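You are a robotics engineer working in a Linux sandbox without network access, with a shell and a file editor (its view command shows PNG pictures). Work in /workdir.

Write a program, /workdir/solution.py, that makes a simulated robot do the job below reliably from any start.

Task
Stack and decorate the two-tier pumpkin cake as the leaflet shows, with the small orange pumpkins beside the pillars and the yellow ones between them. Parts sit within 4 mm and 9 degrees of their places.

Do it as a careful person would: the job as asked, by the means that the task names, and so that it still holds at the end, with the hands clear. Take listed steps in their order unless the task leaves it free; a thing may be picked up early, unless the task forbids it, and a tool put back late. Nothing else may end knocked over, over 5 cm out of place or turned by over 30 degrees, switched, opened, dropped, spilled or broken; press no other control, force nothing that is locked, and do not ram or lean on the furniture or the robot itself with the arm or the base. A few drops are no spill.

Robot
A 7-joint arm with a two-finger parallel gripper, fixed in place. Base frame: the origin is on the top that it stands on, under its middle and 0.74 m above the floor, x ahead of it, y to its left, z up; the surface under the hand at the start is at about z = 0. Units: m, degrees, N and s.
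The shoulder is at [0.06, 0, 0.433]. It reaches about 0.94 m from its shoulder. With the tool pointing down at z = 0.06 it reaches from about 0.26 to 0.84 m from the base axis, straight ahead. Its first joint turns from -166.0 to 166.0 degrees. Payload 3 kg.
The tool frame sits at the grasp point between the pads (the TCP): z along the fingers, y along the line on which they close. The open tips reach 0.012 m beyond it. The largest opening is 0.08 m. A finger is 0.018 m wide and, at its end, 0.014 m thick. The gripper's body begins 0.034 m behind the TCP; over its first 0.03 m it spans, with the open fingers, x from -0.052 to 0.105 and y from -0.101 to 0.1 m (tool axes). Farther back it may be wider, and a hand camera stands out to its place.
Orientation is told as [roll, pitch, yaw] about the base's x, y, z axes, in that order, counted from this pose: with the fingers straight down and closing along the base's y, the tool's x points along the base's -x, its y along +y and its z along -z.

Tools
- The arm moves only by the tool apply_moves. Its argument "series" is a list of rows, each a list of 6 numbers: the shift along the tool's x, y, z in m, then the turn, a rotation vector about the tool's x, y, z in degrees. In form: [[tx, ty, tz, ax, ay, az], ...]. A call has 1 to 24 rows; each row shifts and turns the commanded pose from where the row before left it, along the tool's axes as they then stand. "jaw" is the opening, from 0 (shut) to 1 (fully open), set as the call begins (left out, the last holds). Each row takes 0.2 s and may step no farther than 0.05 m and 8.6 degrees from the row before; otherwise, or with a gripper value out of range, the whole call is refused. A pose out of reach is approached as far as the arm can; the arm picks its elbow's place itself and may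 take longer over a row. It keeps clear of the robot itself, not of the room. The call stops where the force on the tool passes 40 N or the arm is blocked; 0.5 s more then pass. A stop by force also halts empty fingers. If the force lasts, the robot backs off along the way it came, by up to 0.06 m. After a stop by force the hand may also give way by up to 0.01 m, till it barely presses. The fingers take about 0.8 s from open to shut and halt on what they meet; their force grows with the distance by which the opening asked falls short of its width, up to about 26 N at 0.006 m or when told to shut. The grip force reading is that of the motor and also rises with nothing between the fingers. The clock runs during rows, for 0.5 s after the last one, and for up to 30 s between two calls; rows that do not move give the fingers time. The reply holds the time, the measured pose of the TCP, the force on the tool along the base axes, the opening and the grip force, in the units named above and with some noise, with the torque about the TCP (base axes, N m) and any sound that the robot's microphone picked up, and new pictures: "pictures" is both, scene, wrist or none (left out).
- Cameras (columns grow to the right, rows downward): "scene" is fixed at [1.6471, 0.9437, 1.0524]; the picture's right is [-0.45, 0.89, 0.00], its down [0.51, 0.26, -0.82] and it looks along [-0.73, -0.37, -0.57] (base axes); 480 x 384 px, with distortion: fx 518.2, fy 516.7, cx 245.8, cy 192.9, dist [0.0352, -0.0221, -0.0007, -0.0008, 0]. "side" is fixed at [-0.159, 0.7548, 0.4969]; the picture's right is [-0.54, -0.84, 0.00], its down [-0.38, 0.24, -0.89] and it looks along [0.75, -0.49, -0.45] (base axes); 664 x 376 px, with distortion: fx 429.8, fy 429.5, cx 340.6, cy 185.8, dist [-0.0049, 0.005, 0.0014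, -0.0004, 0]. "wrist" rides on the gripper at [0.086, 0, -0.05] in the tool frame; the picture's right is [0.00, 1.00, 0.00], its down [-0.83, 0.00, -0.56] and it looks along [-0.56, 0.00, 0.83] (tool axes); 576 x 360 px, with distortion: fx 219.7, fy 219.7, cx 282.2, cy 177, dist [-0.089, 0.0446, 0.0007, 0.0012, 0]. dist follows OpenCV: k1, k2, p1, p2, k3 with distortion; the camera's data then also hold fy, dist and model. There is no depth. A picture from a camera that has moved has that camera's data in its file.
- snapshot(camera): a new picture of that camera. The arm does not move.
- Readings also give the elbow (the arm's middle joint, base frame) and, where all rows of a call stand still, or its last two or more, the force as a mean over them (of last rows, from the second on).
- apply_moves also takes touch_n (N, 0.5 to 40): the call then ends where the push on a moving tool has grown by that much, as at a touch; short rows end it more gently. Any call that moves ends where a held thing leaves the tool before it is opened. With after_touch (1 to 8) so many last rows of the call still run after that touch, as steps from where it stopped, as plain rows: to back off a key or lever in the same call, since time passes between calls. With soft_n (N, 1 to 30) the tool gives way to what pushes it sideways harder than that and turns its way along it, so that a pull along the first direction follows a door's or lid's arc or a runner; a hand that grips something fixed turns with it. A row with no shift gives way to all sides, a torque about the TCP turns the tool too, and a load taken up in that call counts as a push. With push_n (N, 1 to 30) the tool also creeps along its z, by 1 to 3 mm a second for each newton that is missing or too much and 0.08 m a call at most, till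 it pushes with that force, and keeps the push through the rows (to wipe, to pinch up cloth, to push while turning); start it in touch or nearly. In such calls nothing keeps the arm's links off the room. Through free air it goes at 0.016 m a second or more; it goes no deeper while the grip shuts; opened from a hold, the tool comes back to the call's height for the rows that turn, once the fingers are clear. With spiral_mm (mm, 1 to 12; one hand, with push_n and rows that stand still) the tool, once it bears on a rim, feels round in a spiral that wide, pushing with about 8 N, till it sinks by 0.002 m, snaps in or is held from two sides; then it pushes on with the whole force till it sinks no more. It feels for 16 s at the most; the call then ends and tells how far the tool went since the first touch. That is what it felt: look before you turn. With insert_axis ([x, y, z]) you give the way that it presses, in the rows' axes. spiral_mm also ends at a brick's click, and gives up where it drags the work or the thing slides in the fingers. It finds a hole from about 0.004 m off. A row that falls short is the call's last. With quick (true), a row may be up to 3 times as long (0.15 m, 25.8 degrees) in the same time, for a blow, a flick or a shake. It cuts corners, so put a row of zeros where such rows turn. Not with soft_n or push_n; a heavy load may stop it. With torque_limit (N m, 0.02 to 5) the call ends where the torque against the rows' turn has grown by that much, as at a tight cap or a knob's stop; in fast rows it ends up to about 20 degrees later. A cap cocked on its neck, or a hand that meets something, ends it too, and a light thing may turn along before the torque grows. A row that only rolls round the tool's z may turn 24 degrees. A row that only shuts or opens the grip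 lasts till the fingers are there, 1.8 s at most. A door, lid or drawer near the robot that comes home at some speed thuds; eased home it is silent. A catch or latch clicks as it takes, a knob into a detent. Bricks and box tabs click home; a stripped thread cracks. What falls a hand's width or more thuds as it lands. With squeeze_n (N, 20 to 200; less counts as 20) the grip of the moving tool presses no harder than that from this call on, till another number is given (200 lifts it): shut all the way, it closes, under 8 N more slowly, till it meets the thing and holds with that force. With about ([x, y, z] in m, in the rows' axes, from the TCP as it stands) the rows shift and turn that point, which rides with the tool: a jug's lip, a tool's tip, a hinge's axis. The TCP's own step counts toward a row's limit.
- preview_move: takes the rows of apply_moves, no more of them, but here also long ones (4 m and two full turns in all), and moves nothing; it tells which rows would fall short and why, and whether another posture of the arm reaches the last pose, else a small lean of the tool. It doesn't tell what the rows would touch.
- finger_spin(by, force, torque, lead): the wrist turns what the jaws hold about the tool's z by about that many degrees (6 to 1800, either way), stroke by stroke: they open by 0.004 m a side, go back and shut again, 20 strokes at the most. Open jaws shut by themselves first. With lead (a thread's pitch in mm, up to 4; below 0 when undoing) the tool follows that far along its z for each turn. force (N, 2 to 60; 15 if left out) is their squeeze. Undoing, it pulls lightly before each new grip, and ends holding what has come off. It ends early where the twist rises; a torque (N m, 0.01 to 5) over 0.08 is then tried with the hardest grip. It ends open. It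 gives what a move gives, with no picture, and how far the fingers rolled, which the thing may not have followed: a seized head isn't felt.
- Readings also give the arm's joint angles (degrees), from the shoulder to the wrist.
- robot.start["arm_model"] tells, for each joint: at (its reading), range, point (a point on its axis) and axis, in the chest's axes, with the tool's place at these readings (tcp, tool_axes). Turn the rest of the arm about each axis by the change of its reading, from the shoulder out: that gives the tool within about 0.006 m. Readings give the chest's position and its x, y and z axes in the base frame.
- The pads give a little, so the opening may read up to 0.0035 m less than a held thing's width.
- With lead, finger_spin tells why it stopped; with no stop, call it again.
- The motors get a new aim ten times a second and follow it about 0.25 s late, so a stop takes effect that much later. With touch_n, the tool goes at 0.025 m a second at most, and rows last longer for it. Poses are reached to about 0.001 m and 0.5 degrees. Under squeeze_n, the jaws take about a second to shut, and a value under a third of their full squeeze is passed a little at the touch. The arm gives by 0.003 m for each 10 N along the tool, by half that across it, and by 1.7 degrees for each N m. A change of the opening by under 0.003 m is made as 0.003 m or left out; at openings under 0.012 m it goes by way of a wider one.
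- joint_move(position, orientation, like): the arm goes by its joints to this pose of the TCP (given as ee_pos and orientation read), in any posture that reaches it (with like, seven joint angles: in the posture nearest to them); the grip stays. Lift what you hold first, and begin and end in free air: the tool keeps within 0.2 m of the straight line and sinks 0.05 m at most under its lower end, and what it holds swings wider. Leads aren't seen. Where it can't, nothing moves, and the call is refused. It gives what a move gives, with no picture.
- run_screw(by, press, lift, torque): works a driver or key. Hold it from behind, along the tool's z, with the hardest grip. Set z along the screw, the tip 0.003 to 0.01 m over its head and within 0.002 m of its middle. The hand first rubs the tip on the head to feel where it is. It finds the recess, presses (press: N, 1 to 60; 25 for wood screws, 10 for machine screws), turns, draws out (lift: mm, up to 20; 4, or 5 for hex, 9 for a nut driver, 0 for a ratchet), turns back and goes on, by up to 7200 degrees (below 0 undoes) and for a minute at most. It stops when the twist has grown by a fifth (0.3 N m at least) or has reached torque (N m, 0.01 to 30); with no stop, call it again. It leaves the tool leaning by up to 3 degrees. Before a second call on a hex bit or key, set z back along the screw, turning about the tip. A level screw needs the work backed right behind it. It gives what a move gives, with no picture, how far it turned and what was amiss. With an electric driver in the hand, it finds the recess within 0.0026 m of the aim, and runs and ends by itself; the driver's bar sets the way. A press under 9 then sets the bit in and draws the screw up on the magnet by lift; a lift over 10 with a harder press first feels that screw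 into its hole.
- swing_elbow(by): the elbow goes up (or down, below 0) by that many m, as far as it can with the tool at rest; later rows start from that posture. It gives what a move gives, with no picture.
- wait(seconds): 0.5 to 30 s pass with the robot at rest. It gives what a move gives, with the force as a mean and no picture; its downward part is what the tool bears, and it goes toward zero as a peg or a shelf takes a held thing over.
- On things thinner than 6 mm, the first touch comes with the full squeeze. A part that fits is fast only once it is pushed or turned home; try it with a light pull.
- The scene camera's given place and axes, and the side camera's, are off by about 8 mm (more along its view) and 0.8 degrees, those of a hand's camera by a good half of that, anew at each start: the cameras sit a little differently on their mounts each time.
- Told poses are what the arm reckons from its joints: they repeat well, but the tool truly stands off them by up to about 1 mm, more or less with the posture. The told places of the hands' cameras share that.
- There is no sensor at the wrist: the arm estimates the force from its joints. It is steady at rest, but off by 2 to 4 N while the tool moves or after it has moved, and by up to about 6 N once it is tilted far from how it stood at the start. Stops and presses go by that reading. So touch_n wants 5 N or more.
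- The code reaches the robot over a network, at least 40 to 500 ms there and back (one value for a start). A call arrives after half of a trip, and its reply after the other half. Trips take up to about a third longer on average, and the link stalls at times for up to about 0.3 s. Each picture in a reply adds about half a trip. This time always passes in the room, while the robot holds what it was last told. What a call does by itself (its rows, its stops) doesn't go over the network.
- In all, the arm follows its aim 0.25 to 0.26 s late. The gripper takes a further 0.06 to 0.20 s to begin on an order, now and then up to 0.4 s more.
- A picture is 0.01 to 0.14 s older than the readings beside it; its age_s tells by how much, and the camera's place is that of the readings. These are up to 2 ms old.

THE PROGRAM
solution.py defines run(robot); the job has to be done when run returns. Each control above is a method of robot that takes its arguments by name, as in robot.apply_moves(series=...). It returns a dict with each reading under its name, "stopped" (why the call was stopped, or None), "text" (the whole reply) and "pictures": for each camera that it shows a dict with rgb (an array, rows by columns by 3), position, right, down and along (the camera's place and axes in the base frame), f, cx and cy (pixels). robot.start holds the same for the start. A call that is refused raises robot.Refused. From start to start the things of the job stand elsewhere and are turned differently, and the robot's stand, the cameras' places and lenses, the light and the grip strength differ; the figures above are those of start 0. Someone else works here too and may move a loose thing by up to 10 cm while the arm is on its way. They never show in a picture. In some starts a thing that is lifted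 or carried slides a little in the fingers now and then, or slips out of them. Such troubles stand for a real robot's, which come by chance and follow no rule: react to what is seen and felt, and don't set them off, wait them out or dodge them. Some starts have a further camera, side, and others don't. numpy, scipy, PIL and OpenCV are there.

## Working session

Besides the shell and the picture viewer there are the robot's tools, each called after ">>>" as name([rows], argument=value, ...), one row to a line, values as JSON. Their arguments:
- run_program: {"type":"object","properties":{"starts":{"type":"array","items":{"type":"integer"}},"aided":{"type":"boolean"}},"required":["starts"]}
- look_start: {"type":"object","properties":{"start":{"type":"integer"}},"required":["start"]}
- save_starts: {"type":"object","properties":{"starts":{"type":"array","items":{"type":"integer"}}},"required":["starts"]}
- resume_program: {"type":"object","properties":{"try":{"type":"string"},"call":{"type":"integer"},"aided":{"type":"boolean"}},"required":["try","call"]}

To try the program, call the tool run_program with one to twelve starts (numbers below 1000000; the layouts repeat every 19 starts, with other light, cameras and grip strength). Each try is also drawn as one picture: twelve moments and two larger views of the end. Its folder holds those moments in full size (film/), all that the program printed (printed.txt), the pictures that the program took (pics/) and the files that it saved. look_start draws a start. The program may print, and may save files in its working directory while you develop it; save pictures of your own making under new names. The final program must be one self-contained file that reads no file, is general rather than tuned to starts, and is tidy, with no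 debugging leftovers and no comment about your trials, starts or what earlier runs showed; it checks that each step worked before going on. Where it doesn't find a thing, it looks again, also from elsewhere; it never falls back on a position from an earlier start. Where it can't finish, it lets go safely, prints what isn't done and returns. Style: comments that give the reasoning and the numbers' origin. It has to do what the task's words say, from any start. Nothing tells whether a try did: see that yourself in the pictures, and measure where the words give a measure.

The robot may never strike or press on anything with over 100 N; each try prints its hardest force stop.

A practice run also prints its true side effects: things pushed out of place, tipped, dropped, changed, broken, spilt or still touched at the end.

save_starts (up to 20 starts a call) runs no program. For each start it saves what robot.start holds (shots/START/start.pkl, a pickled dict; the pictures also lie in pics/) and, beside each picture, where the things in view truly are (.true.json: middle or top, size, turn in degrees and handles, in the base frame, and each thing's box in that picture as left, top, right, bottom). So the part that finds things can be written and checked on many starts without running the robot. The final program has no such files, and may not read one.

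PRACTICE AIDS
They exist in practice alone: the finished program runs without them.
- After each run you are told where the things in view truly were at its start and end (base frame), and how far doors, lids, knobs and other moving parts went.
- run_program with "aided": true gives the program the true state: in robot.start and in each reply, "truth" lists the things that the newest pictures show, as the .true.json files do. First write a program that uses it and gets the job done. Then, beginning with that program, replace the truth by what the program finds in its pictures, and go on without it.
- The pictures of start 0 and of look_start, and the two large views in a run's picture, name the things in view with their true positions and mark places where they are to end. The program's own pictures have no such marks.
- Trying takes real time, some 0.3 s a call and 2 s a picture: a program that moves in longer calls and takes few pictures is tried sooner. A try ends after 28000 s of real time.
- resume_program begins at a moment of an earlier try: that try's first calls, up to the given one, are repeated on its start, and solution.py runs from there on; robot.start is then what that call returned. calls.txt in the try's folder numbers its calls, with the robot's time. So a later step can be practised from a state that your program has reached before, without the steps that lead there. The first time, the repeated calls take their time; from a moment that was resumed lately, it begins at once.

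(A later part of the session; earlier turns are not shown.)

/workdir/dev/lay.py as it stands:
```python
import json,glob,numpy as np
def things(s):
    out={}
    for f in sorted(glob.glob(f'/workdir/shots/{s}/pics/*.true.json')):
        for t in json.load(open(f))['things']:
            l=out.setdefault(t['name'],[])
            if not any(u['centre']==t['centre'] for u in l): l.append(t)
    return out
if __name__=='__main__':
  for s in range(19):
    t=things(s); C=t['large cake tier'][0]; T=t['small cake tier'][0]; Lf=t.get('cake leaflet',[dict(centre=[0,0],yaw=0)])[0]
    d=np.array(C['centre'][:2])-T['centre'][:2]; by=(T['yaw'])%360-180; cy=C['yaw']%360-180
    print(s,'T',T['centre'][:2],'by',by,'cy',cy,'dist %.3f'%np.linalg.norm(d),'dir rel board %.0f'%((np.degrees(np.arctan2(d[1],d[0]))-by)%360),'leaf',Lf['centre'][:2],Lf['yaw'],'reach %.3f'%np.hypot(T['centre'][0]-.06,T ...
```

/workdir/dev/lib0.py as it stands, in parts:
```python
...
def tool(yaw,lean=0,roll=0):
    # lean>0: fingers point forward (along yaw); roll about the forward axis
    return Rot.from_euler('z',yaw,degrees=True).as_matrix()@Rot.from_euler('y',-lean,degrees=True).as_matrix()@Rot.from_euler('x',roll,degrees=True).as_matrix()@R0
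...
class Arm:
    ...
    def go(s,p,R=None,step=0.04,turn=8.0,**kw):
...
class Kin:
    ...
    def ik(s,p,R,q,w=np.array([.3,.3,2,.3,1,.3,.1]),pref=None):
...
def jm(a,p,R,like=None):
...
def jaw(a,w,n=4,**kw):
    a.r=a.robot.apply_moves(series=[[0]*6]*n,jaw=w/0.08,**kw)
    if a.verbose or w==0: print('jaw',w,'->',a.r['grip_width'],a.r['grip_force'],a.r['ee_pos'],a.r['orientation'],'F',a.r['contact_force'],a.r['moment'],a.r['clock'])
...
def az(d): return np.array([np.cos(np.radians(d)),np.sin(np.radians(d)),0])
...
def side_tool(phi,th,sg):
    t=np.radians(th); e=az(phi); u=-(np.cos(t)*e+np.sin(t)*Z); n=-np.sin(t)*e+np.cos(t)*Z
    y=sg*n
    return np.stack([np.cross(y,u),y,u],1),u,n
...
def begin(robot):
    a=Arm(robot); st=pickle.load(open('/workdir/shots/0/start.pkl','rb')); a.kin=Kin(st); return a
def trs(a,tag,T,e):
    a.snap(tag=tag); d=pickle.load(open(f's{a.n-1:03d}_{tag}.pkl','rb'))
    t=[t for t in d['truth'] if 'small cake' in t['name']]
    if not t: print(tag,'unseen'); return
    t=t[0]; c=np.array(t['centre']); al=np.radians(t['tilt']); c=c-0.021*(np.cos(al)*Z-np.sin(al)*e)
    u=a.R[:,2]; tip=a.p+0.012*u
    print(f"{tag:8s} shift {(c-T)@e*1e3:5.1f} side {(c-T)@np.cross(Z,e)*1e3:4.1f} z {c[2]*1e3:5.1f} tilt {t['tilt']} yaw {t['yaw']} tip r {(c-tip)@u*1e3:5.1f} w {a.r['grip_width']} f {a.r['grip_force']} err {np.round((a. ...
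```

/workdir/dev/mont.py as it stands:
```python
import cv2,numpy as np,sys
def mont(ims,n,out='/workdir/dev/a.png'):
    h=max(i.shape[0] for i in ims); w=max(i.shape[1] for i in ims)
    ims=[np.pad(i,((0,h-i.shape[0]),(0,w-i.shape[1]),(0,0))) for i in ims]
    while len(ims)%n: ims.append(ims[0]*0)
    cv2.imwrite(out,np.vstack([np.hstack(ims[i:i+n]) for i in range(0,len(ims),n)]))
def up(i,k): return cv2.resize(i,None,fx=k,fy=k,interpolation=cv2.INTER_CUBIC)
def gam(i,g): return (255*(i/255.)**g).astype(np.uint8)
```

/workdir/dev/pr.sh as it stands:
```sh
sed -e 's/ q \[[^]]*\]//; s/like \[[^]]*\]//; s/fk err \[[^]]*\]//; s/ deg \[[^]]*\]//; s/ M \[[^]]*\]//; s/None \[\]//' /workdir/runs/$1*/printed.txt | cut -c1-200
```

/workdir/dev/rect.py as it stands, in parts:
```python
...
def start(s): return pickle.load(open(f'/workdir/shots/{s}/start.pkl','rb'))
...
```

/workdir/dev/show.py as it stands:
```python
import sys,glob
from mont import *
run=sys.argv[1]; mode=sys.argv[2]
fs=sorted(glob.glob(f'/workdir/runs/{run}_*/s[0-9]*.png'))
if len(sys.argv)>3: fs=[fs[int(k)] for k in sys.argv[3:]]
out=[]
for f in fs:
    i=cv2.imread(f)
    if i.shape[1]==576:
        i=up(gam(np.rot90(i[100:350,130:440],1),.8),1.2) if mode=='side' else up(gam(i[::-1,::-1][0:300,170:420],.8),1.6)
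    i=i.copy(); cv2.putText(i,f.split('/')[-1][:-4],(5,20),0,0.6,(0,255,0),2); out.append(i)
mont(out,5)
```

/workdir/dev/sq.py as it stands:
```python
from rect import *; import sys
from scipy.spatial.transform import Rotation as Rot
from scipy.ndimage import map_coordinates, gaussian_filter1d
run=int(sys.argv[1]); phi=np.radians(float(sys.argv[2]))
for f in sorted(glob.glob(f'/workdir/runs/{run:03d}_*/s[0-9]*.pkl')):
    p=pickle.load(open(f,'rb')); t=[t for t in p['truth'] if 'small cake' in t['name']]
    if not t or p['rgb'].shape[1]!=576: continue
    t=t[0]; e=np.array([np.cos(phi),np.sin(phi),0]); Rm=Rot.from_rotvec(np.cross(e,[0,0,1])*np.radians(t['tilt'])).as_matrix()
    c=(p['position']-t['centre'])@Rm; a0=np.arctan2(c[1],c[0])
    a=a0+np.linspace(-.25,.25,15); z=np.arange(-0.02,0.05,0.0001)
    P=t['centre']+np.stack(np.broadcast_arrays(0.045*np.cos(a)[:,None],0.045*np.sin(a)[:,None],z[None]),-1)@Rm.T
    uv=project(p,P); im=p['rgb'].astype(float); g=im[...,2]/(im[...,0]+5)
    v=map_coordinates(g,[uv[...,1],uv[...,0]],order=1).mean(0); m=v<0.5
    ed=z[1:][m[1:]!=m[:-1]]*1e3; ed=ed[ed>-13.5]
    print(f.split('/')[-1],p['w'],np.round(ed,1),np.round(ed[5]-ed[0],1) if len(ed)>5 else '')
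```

View /workdir/dev/a.png

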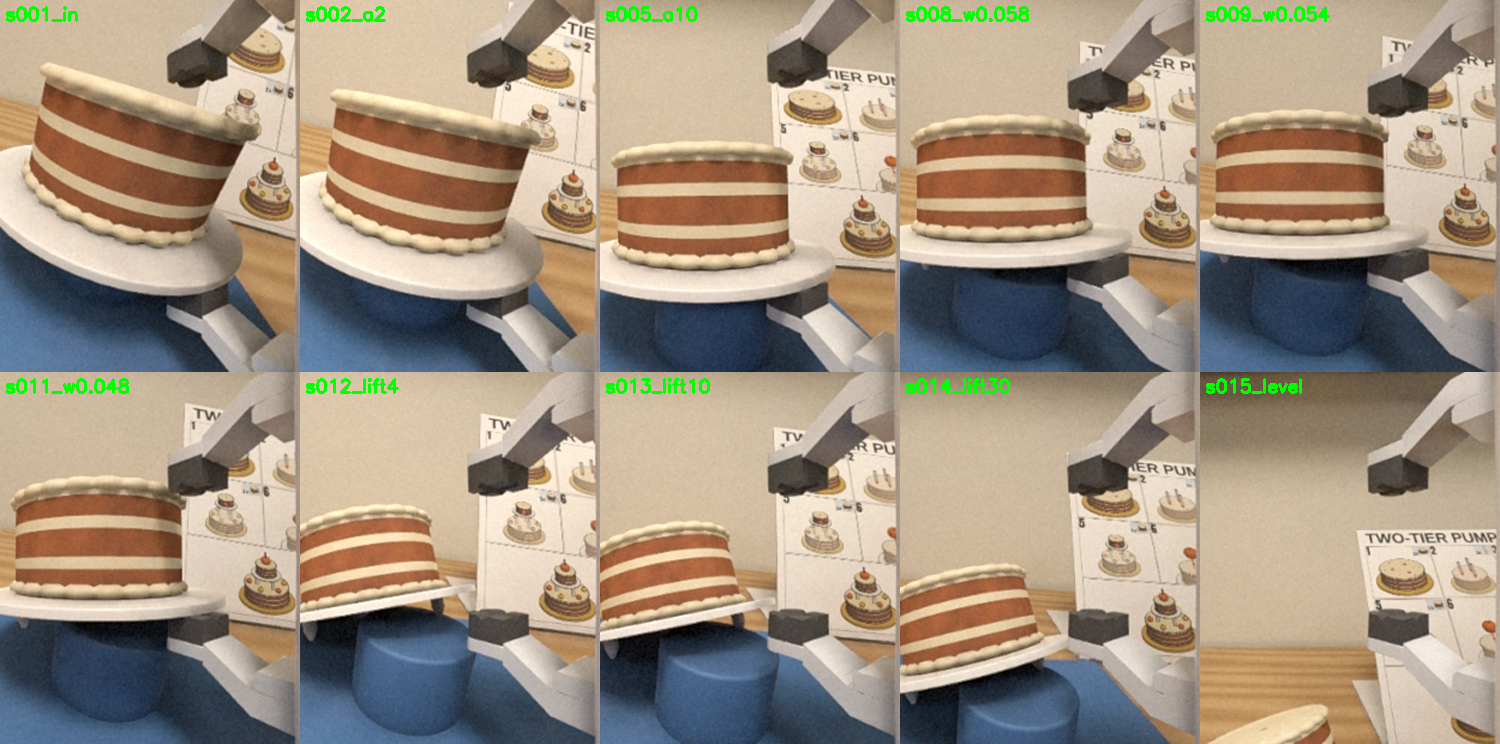

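```bash
cd /workdir/dev; python lay.py; cat > reach.py <<'E'
from lay import things
exec(open('lib0.py').read())
for s in range(19):
    st=pickle.load(open(f'/workdir/shots/{s}/start.pkl','rb')); k=Kin(st)
    t=things(s); T=t['small cake tier'][0]; by=T['yaw']%360-180; c=np.r_[T['centre'][:2],0]
    out=[]
    for pr in (90,100,110,120,126,135,150,175):
        phi=by+pr; ok=''
        for th,r,z in ((29,0.06,0.083),(15,0.042,0.1),(10,0.042,0.16)):
            R,u,n=side_tool(phi,th,1); p=c+r*az(phi)+z*Z
            a0=np.degrees(np.arctan2(c[1],c[0]))
            q=k.ik(p,R,np.array([a0+16,50,0,88,-86,56,-129.]),w=np.array([0,0,1,0,0,0,0]))
            ok+= ' --' if q is None else f' {q[3]:2.0f}'
        out.append(f'{pr}:{ok}')
    print(s,' |'.join(out))
print(k.lo,k.hi)
E
python reach.py
```

```text
0 T [0.757, 0.209] by 3.0 cy 0.0 dist 0.296 dir rel board 168 leaf [0.465, -0.025] 180.0 reach 0.728 side
1 T [0.676, -0.42] by -40.0 cy -45.0 dist 0.311 dir rel board 171 leaf [0.275, -0.379] 134.0 reach 0.746 side
2 T [0.733, 0.237] by -5.0 cy 0.0 dist 0.269 dir rel board 181 leaf [0.403, -0.033] 173.0 reach 0.714 side
3 T [0.736, 0.23] by 5.0 cy 0.0 dist 0.272 dir rel board 170 leaf [0.487, -0.025] -176.0 reach 0.714 side
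4 T [0.763, 0.248] by 0.0 cy 0.0 dist 0.298 dir rel board 179 leaf [0, 0] 0 reach 0.745 side
5 T [0.775, 0.211] by 1.0 cy 0.0 dist 0.313 dir rel board 171 leaf [0, 0] 0 reach 0.745 side
6 T [0.749, 0.232] by 3.0 cy 0.0 dist 0.285 dir rel board 172 leaf [0.462, -0.028] 179.0 reach 0.727 side
7 T [0.757, 0.234] by 11.0 cy 0.0 dist 0.293 dir rel board 165 leaf [0.436, -0.031] -174.0 reach 0.735 side
8 T [0.734, 0.234] by -6.0 cy 0.0 dist 0.270 dir rel board 182 leaf [0, 0] 0 reach 0.713 side
0 90: -- -- -- |100: -- -- -- |110: 54 46 54 |120: 71 67 73 |126: 79 75 81 |135: 87 85 90 |150: 97 96 102 |175: 105 106 112
1 90: -- -- -- |100: 27 -- 30 |110: 62 56 63 |120: 76 72 78 |126: 82 79 85 |135: 89 87 93 |150: 97 97 102 |175: 101 103 109
2 90: -- -- -- |100: -- -- -- |110: -- -- -- |120: 60 53 60 |126: 70 65 70 |135: 81 77 83 |150: 94 92 97 |175: 106 106 112
3 90: -- -- -- |100: -- -- -- |110: 61 54 61 |120: 76 72 77 |126: 82 79 84 |135: 91 88 93 |150: 100 99 105 |175: 108 109 115
4 90: -- -- -- |100: -- -- -- |110: -- -- -- |120: 54 47 55 |126: 65 61 67 |135: 77 74 79 |150: 90 88 94 |175: 100 101 107
5 90: -- -- -- |100: -- -- -- |110: 32 -- 33 |120: 62 57 63 |126: 71 67 73 |135: 81 78 84 |150: 92 91 97 |175: 100 102 108
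6 90: -- -- -- |100: -- -- -- |110: 50 39 50 |120: 69 64 70 |126: 77 73 78 |135: 86 83 88 |150: 96 95 101 |175: 104 106 112
7 90: -- -- -- |100: 34 -- 34 |110: 63 57 64 |120: 77 73 79 |126: 83 80 85 |135: 90 88 94 |150: 98 98 104 |175: 103 105 111
8 90: -- -- -- |100: -- -- -- |110: -- -- -- |120: 58 51 58 |126: 68 63 69 |135: 80 77 82 |150: 94 92 97 |175: 105 106 112
9 90: -- -- -- |100: -- -- -- |110: 56 48 56 |120: 73 68 74 |126: 80 76 81 |135: 89 86 91 |150: 99 98 103 |175: 107 108 114
10 90: -- -- -- |100: -- -- -- |110: -- -- -- |120: 40 -- 38 |126: 57 50 57 |135: 72 68 73 |150: 88 86 91 |175: 103 103 108
11 90: -- -- -- |100: -- -- -- |110: 49 40 51 |120: 68 64 70 |126: 75 72 78 |135: 83 81 87 |150: 92 92 97 |175: 97 99 105
12 90: -- -- -- |100: -- -- -- |110: 54 47 55 |120: 72 67 73 |126: 79 76 81 |135: 88 85 90 |150: 98 97 102 |175: 105 107 113
13 90: -- -- -- |100: -- -- -- |110: 45 -- 42 |120: 67 61 67 |126: 75 71 76 |135: 86 82 87 |150: 98 96 101 |175: 109 110 115
14 90: -- -- -- |100: 35 -- 40 |110: 61 56 64 |120: 73 70 77 |126: 78 76 82 |135: 83 82 89 |150: 87 88 95 |175: -- -- --
15 90: -- -- -- |100: 42 -- 44 |110: 64 60 66 |120: 77 74 80 |126: 83 80 86 |135: 89 87 93 |150: 95 95 101 |175: -- -- --
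16 90: -- -- -- |100: -- -- -- |110: 50 40 50 |120: 69 64 70 |126: 77 73 78 |135: 86 83 88 |150: 96 95 100 |175: 103 105 111
17 90: -- -- -- |100: -- -- -- |110: 59 54 61 |120: 73 70 76 |126: 79 76 82 |135: 85 84 90 |150: 91 92 98 |175: -- -- --
18 90: -- -- -- |100: -- -- -- |110: 25 -- 25 |120: 61 56 62 |126: 71 66 72 |135: 81 78 83 |150: 93 91 97 |175: 102 103 109
[-164.  -99. -164.    6. -164.  -33. -209.] [164.  99. 164. 174. 164. 179. 119.]Traceback (most recent call last):
  File "/workdir/dev/lay.py", line 11, in <module>
    t=things(s); C=t['large cake tier'][0]; T=t['small cake tier'][0]; Lf=t.get('cake leaflet',[dict(centre=[0,0],yaw=0)])[0]
                   ~^^^^^^^^^^^^^^^^^^^
KeyError: 'large cake tier'
```

```bash
cd /workdir; cat dev/lib0.py > solution.py; cat >> solution.py <<'E'
def run(robot):
    a=begin(robot)
    T=np.array([0.757,0.209,0]); phi=129; sg=1; e=az(phi); S=0.015; g=az(150)
    R=tool(150,0); z=0.076*Z
    jaw(a,0.08); a.go(a.p+0.1*Z)
    jm(a,T-0.04*g+z+0.12*Z,R)
    a.go(T-0.04*g+z+0.04*Z,R,step=0.02); a.go(T-0.04*g+z,R,step=0.008)
    a.go(T+(S-0.034)*g+z,R,step=0.003); a.go(T-0.035*g+z,R); a.go(T-0.035*g+z+0.12*Z,R)
    C=T+S*g; sh=S*g@e
    def pose(al,th,w,d,o=0.017,drop=0):
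        R,u,n=side_tool(phi,th,sg); al=np.radians(al); L=0.098+sh-d
        rim=C+(-0.03-sh+L*np.cos(al))*e+(0.052+L*np.sin(al)-drop)*Z
        return rim+w/2*n-(0.012-o)*u,R
    th=29
    p,R=pose(0,th,0.08,0,drop=0.002); u=R[:,2]
    jm(a,p-0.02*u+0.12*Z,R,like=np.array([31,50,0,88,-86,56,-129.]))
    a.go(p-0.02*u+0.02*Z,R,step=0.02); a.go(p-0.02*u,R,step=0.004); a.go(p,R,step=0.004); trs(a,'d0',C,e)
    a.go(*pose(0,th,0.08,0.021,drop=0.002),step=0.004); trs(a,'in',C,e)
    d=0.028
    a.go(*pose(0,27,0.08,0.023,drop=0.0005),step=0.002,turn=1); trs(a,'a0',C,e)
    a.go(*pose(11,20.5,0.057,d),step=0.002,turn=1); trs(a,'a3',C,e)
    for w in (0.068,0.057):
        jaw(a,w,2); trs(a,f'w{w}',C,e)
    for al,th,w in ((13,19,0.0535),(15.5,17.5,0.05)):
        a.go(*pose(al,th,w,d),step=0.002,turn=1); jaw(a,w,2); a.r=robot.wait(seconds=0.5); trs(a,f'w{w}',C,e)
    a.go(*pose(17,16,w,d),step=0.002,turn=1); trs(a,'par',C,e)
    p,R=a.cmd
    a.go(p+0.005*Z,side_tool(phi,12,sg)[0],step=0.002,turn=1); trs(a,'lift5',C,e)
    a.go(p+0.012*Z,side_tool(phi,8,sg)[0],step=0.002,turn=1); trs(a,'lift12',C,e)
    a.go(p+0.03*Z,side_tool(phi,4,sg)[0],step=0.002,turn=1); trs(a,'lift30',C,e)
    a.go(p+0.12*Z,side_tool(phi,0,sg)[0],step=0.006,turn=2); a.r=robot.wait(seconds=1); trs(a,'level',C,e)
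    a.r=robot.wait(seconds=20); trs(a,'later',C,e)
E
```

```text
(no output)
```

>>> resume_program(try="006_start0", call=149, aided=true)

```text
start 0: the program ran to its end; ended at 244 s after 44 calls; force stops 0; side effects: none; picture: runs/028_start0/film.png
truly, at the start (base frame, m): cake pillar middle [0.684, 0.355, 0.07], turned -177.0 degrees; cake pillar middle [0.749, 0.358, 0.07], turned -177.0 degrees; cake pillar middle [0.814, 0.362, 0.07], turned -177.0 degrees; small sugar pumpkin middle [0.262, 0.37, 0.036], turned -178.0 degrees; small sugar pumpkin middle [0.198, 0.368, 0.036], turned -178.0 degrees; small sugar pumpkin middle [0.2, 0.303, 0.036], turned -178.0 degrees; small sugar pumpkin middle [0.265, 0.305, 0.036], turned -178.0 degrees; small sugar pumpkin middle [0.133, 0.365, 0.036], turned -178.0 degrees; small sugar pumpkin middle [0.135, 0.3, 0.036], turned -178.0 degrees; small cake tier middle [0.757, 0.209, 0.073], turned -177.0 degrees; large sugar pumpkin middle [0.244, 0.21, 0.041], turned -178.0 degrees; cinnamon stick middle [0.159, 0.206, 0.032], turned -178.0 degrees; cake leaflet middle [0.465, -0.025, 0.133], turned 180.0 degrees; large cake tier middle [0.465, 0.255, 0.039], turned -180.0 degrees
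truly, at the end (base frame, m): cake pillar middle [0.504, 0.278, 0.07], turned -177.0 degrees; cake pillar middle [0.464, 0.21, 0.07], turned -177.0 degrees; cake pillar middle [0.426, 0.277, 0.07], turned -175.0 degrees; small sugar pumpkin middle [0.262, 0.37, 0.036], turned -178.0 degrees; small sugar pumpkin middle [0.198, 0.368, 0.036], turned -178.0 degrees; small sugar pumpkin middle [0.2, 0.303, 0.036], turned -178.0 degrees; small sugar pumpkin middle [0.265, 0.305, 0.036], turned -178.0 degrees; small sugar pumpkin middle [0.133, 0.365, 0.036], turned -178.0 degrees; small sugar pumpkin middle [0.135, 0.3, 0.036], turned -178.0 degrees; small cake tier middle [0.796, 0.135, 0.055], turned 172.0 degrees; large sugar pumpkin middle [0.244, 0.21, 0.041], turned -178.0 degrees; cinnamon stick middle [0.159, 0.206, 0.032], turned -178.0 degrees; tier board middle [0.755, 0.243, 0.026], turned -177.0 degrees; large cake tier middle [0.465, 0.255, 0.039], turned 180.0 degrees; cake leaflet middle [0.465, -0.025, 0.133], turned 180.0 degrees
jm [0.7916 0.189  0.196 ] err [-0.  -0.4  0.2] deg [-0.4 -0.  -0. ] like [  14.   54.    0.   70.   -0.   56. -136.] q [13.6, 54.0, 1.3, 70.4, -1.7, 55.7, -134.7] fk err [-0.1 -0.6 -0. ] F [0.1, 1.3, 1.1] t 174.9 None
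jm [0.7052 0.2645 0.2123] err [0.2 0.6 0.6] deg [0.2 0.1 0.3] like [  32.   46.    3.   91.  -74.   67. -137.] q [32.7, 46.0, 2.1, 91.5, -73.8, 66.8, -137.3] fk err [ 0.1 -0.7  0.3] F [0.4, -4.3, -1.4] t 185.5 None
d0       shift  -1.8 side  0.2 z  52.0 tilt 0 yaw -176.0 tip r  43.3 w 0.0796 f 0.0 err [-0.4  0.1 -0.1] []
in       shift  -1.8 side  0.2 z  52.0 tilt 0 yaw -176.0 tip r  24.8 w 0.0796 f 0.0 err [0.3 0.1 0.2] []
a0       shift  -1.8 side  0.2 z  52.0 tilt 0 yaw -176.0 tip r  24.9 w 0.0796 f 0.7 err [0.1 0.5 0.2] []
a3       shift  -3.9 side  0.5 z  54.1 tilt 4 yaw -176.0 tip r  27.5 w 0.0799 f 1.1 err [-0.  -0.3  0.2] []
w0.068   shift  -5.6 side  0.2 z  57.2 tilt 7 yaw -175.0 tip r  27.8 w 0.068 f 0.1 err [-0.1 -0.4 -0.2] []
w0.057   shift  -7.8 side  0.5 z  58.4 tilt 11 yaw -175.0 tip r  29.2 w 0.0576 f 0.5 err [-0.  -0.6  0. ] []
w0.0535  shift  -9.2 side  1.0 z  58.5 tilt 13 yaw -175.0 tip r  31.0 w 0.0533 f 0.9 err [ 0.7 -0.3  0. ] []
w0.05    shift -10.7 side  1.5 z  58.7 tilt 15 yaw -176.0 tip r  32.6 w 0.0508 f 2.2 err [ 0.1 -0.2 -0.8] []
par      shift -11.0 side  0.7 z  59.8 tilt 16 yaw -175.0 tip r  32.4 w 0.0508 f 2.2 err [ 0.1 -0.5 -1.1] []
lift5    shift -11.3 side -0.2 z  62.4 tilt 21 yaw -174.0 tip r  31.7 w 0.0511 f 2.9 err [ 0.7  0.4 -0.6] []
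go [0.7285 0.2356 0.1112] err mm [0.5 0.6 1.1] deg [-0.1  0.   0.3] F [1.7, -5.4, -3.7] M [-0.2, -0.08, 0.02] w 0.05 0.0 q [  41   69   -8   76  -82   77 -127] t 213.7 stopped in row 5: the held thing left the tool; the commanded pose is now the measured one ['the forearm leant on something, up to 5 N']
lift12   shift -85.1 side 12.0 z  35.4 tilt 21 yaw 174.0 tip r 107.3 w 0.05 f 0.0 err [0. 0. 0.] ['the forearm leant on something, up to 5 N']
lift30   shift -88.9 side 10.9 z  35.3 tilt 20 yaw 172.0 tip r 108.1 w 0.05 f 0.0 err [-0.4 -0.3 -0.3] ['the forearm leant on something, up to 5 N']
level    shift -88.9 side 10.9 z  35.3 tilt 20 yaw 172.0 tip r 100.8 w 0.05 f 0.1 err [-0.2 -0.6  0.1] []
later    shift -88.9 side 10.9 z  35.3 tilt 20 yaw 172.0 tip r 100.8 w 0.05 f 0.1 err [-0.2 -0.6  0.1] []
```

```bash
cd /workdir; bash dev/pr.sh 028; cd dev; python show.py 028 side 1 3 5 6 7 8 9 10 11 13
```

```text
jm [0.7916 0.189  0.196 ] err [-0.  -0.4  0.2]   F [0.1, 1.3, 1.1] t 174.9 None
jm [0.7052 0.2645 0.2123] err [0.2 0.6 0.6]   F [0.4, -4.3, -1.4] t 185.5 None
d0       shift  -1.8 side  0.2 z  52.0 tilt 0 yaw -176.0 tip r  43.3 w 0.0796 f 0.0 err [-0.4  0.1 -0.1] []
in       shift  -1.8 side  0.2 z  52.0 tilt 0 yaw -176.0 tip r  24.8 w 0.0796 f 0.0 err [0.3 0.1 0.2] []
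a0       shift  -1.8 side  0.2 z  52.0 tilt 0 yaw -176.0 tip r  24.9 w 0.0796 f 0.7 err [0.1 0.5 0.2] []
a3       shift  -3.9 side  0.5 z  54.1 tilt 4 yaw -176.0 tip r  27.5 w 0.0799 f 1.1 err [-0.  -0.3  0.2] []
w0.068   shift  -5.6 side  0.2 z  57.2 tilt 7 yaw -175.0 tip r  27.8 w 0.068 f 0.1 err [-0.1 -0.4 -0.2] []
w0.057   shift  -7.8 side  0.5 z  58.4 tilt 11 yaw -175.0 tip r  29.2 w 0.0576 f 0.5 err [-0.  -0.6  0. ] []
w0.0535  shift  -9.2 side  1.0 z  58.5 tilt 13 yaw -175.0 tip r  31.0 w 0.0533 f 0.9 err [ 0.7 -0.3  0. ] []
w0.05    shift -10.7 side  1.5 z  58.7 tilt 15 yaw -176.0 tip r  32.6 w 0.0508 f 2.2 err [ 0.1 -0.2 -0.8] []
par      shift -11.0 side  0.7 z  59.8 tilt 16 yaw -175.0 tip r  32.4 w 0.0508 f 2.2 err [ 0.1 -0.5 -1.1] []
lift5    shift -11.3 side -0.2 z  62.4 tilt 21 yaw -174.0 tip r  31.7 w 0.0511 f 2.9 err [ 0.7  0.4 -0.6] []
go [0.7285 0.2356 0.1112] err mm [0.5 0.6 1.1] F [1.7, -5.4, -3.7] w 0.05 0.0 t 213.7 stopped in row 5: the held thing left the tool; the commanded pose is now the measured one ['the forearm leant on 
lift12   shift -85.1 side 12.0 z  35.4 tilt 21 yaw 174.0 tip r 107.3 w 0.05 f 0.0 err [0. 0. 0.] ['the forearm leant on something, up to 5 N']
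lift30   shift -88.9 side 10.9 z  35.3 tilt 20 yaw 172.0 tip r 108.1 w 0.05 f 0.0 err [-0.4 -0.3 -0.3] ['the forearm leant on something, up to 5 N']
level    shift -88.9 side 10.9 z  35.3 tilt 20 yaw 172.0 tip r 100.8 w 0.05 f 0.1 err [-0.2 -0.6  0.1] []
later    shift -88.9 side 10.9 z  35.3 tilt 20 yaw 172.0 tip r 100.8 w 0.05 f 0.1 err [-0.2 -0.6  0.1] []
```

View /workdir/dev/a.png

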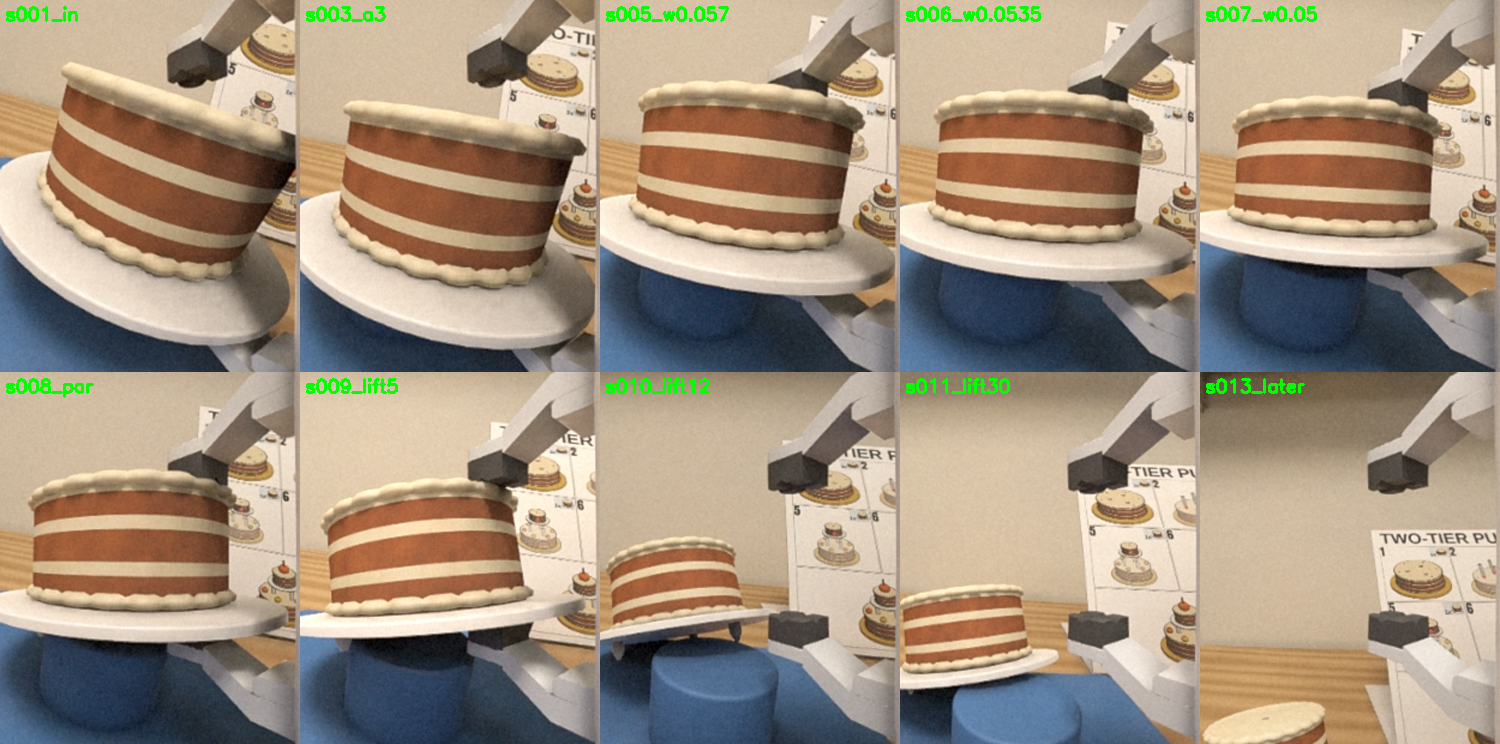

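```bash
cd /workdir; cat runs/028*/calls.txt | cut -c1-150 | tail -32
```

```text
162 190.9 s snapshot
163 192.9 s apply_moves
164 193.1 s snapshot
165 194.5 s apply_moves
166 194.7 s snapshot
167 197.1 s apply_moves
168 197.2 s snapshot
169 198.7 s apply_moves
170 198.8 s snapshot
171 200.7 s apply_moves
172 200.9 s snapshot
173 202.6 s apply_moves
174 203.9 s apply_moves
175 205.0 s wait
176 205.2 s snapshot
177 206.4 s apply_moves
178 207.5 s apply_moves
179 208.6 s wait
180 208.8 s snapshot
181 210.1 s apply_moves
182 210.3 s snapshot
183 211.9 s apply_moves
184 212.0 s snapshot
185 213.7 s apply_moves
186 213.9 s snapshot
187 216.5 s apply_moves
188 216.6 s snapshot
189 220.4 s apply_moves
190 222.1 s wait
191 222.3 s snapshot
192 243.1 s wait
193 243.3 s snapshot
```

```bash
cd /workdir; cat dev/lib0.py > solution.py; cat >> solution.py <<'E'
def run(robot):
    a=begin(robot)
    T=np.array([0.757,0.209,0]); phi=129; sg=1; e=az(phi); S=0.015; g=az(150); C=T+S*g
    trs(a,'par',C,e)
    for w in (0.047,0.0435,0.04,0.036,0.032):
        jaw(a,w,1); f=[a.r['grip_force']]
        for i in range(4): a.r=robot.wait(seconds=0.5); f.append(a.r['grip_force'])
        print(f); trs(a,f'w{w}',C,e)
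E
```

```text
(no output)
```

>>> resume_program(try="028_start0", call=181, aided=true)

```text
start 0: the program ran to its end; ended at 243 s after 31 calls; force stops 0; side effects: cake upper broken; cake upper is still touched; picture: runs/029_start0/film.png
truly, at the start (base frame, m): cake pillar middle [0.684, 0.355, 0.07], turned -177.0 degrees; cake pillar middle [0.749, 0.358, 0.07], turned -177.0 degrees; cake pillar middle [0.814, 0.362, 0.07], turned -177.0 degrees; small sugar pumpkin middle [0.262, 0.37, 0.036], turned -178.0 degrees; small sugar pumpkin middle [0.198, 0.368, 0.036], turned -178.0 degrees; small sugar pumpkin middle [0.2, 0.303, 0.036], turned -178.0 degrees; small sugar pumpkin middle [0.265, 0.305, 0.036], turned -178.0 degrees; small sugar pumpkin middle [0.133, 0.365, 0.036], turned -178.0 degrees; small sugar pumpkin middle [0.135, 0.3, 0.036], turned -178.0 degrees; small cake tier middle [0.757, 0.209, 0.073], turned -177.0 degrees; large sugar pumpkin middle [0.244, 0.21, 0.041], turned -178.0 degrees; cinnamon stick middle [0.159, 0.206, 0.032], turned -178.0 degrees; cake leaflet middle [0.465, -0.025, 0.133], turned 180.0 degrees; large cake tier middle [0.465, 0.255, 0.039], turned -180.0 degrees
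truly, at the end (base frame, m): cake pillar middle [0.504, 0.278, 0.07], turned -177.0 degrees; cake pillar middle [0.464, 0.21, 0.07], turned -177.0 degrees; cake pillar middle [0.426, 0.277, 0.07], turned -175.0 degrees; small sugar pumpkin middle [0.262, 0.37, 0.036], turned -178.0 degrees; small sugar pumpkin middle [0.198, 0.368, 0.036], turned -178.0 degrees; small sugar pumpkin middle [0.2, 0.303, 0.036], turned -178.0 degrees; small sugar pumpkin middle [0.265, 0.305, 0.036], turned -178.0 degrees; small sugar pumpkin middle [0.133, 0.365, 0.036], turned -178.0 degrees; small sugar pumpkin middle [0.135, 0.3, 0.036], turned -178.0 degrees; small cake tier middle [0.76, 0.198, 0.073], turned -169.0 degrees; large sugar pumpkin middle [0.244, 0.21, 0.041], turned -178.0 degrees; cinnamon stick middle [0.159, 0.206, 0.032], turned -178.0 degrees; tier board middle [0.755, 0.243, 0.026], turned -177.0 degrees; large cake tier middle [0.465, 0.255, 0.039], turned 180.0 degrees; cake leaflet middle [0.465, -0.025, 0.133], turned 180.0 degrees
par      shift -11.0 side  0.7 z  59.8 tilt 16 yaw -175.0 tip r  32.4 w 0.0508 f 1.8 err [0. 0. 0.] []
[1.2, 2.4, 2.1, 2.4, 2.4]
w0.047   shift -13.1 side  0.4 z  58.0 tilt 18 yaw -172.0 tip r  34.6 w 0.0479 f 2.4 err [-0.1 -0.3 -0.3] []
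[2.1, 2.8, 2.5, 2.7, 2.5]
w0.0435  shift -14.0 side -1.1 z  57.1 tilt 19 yaw -169.0 tip r  35.3 w 0.0443 f 2.5 err [ 0.1 -0.8 -0.2] []
[8.2, 0.7, 14.6, 2.8, 3.2]
w0.04    shift -16.9 side -0.8 z  55.4 tilt 21 yaw -169.0 tip r  38.3 w 0.0407 f 3.2 err [ 0.4 -1.   0.1] []
[8.3, 7.6, 7.3, 7.3, 6.9]
w0.036   shift -15.9 side -0.0 z  54.5 tilt 22 yaw -169.0 tip r  38.0 w 0.0374 f 6.9 err [-0.1 -0.7 -0.6] []
[12.5, 12.2, 12.7, 12.6, 12.2]
w0.032   shift -16.2 side -0.8 z  53.7 tilt 23 yaw -169.0 tip r  38.3 w 0.0349 f 12.2 err [ 0.3 -0.9 -0.5] []
```

```bash
cd /workdir; cd dev; python sq.py 29 129; python sq.py 28 129; python show.py 029 side 0 1 2 3 5
```

```text
s000_par.pkl 0.0508 [-10.1 -10.   -5.    0.7   5.2  15.6  20.   27.7] 25.7
s001_w0.047.pkl 0.0479 [-3.1  2.2  6.4 16.1 20.1 27.4] 30.5
s002_w0.0435.pkl 0.0443 [-3.3  1.7  5.6 14.6 18.6 25.4] 28.7
s003_w0.04.pkl 0.0407 [-3.   1.5  5.2 13.5 17.2 23.5] 26.5
s004_w0.036.pkl 0.0374 [-12.4 -11.9  -2.    2.2   5.6  13.3  16.7  22.5] 25.7
s005_w0.032.pkl 0.0349 [-11.1  -9.9  -1.2   2.8   6.   13.1  16.3  21.7] 24.2
s000_d0.pkl 0.0796 [-7.5 -1.3  3.4 14.5 19.2 27.5] 35.0
s001_in.pkl 0.0796 [-7.4 -1.2  3.4 14.4 19.1 27.3] 34.7
s002_a0.pkl 0.0796 [-6.8 -0.6  4.  14.9 19.6 27.8] 34.6
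s003_a3.pkl 0.0799 [-6.2 -0.   4.7 15.7 20.5 28.8] 35.0
s004_w0.068.pkl 0.068 [-6.8 -0.6  4.1 15.2 19.9 28.2] 35.0
s005_w0.057.pkl 0.0576 [-11.1 -10.7  -5.5   0.6   5.3  16.3  20.9  29.1] 27.4
s006_w0.0535.pkl 0.0533 [-10.6 -10.3  -5.4   0.5   5.   15.4  19.9  27.8] 26.0
s007_w0.05.pkl 0.0508 [-4.2  1.5  5.9 16.  20.3 28. ] 32.2
s008_par.pkl 0.0508 [-10.2  -9.9  -5.    0.7   5.2  15.5  19.9  27.6] 25.7
s009_lift5.pkl 0.0511 [-9.8 -9.7 -4.8  0.8  5.2 15.4 19.8 27.4] 25.2
s010_lift12.pkl 0.05 [ 1.3  7.7 13.2 24.8 30.1 38.7] 37.4
s011_lift30.pkl 0.05 [-4.9  1.3  6.5 17.8 23.  31.5] 36.4
s012_level.pkl 0.05 [-3.1  3.4  8.5 20.1 25.3 34. ] 37.1
s013_later.pkl 0.05 [-3.2  3.3  8.4 20.1 25.2 34. ] 37.2
```

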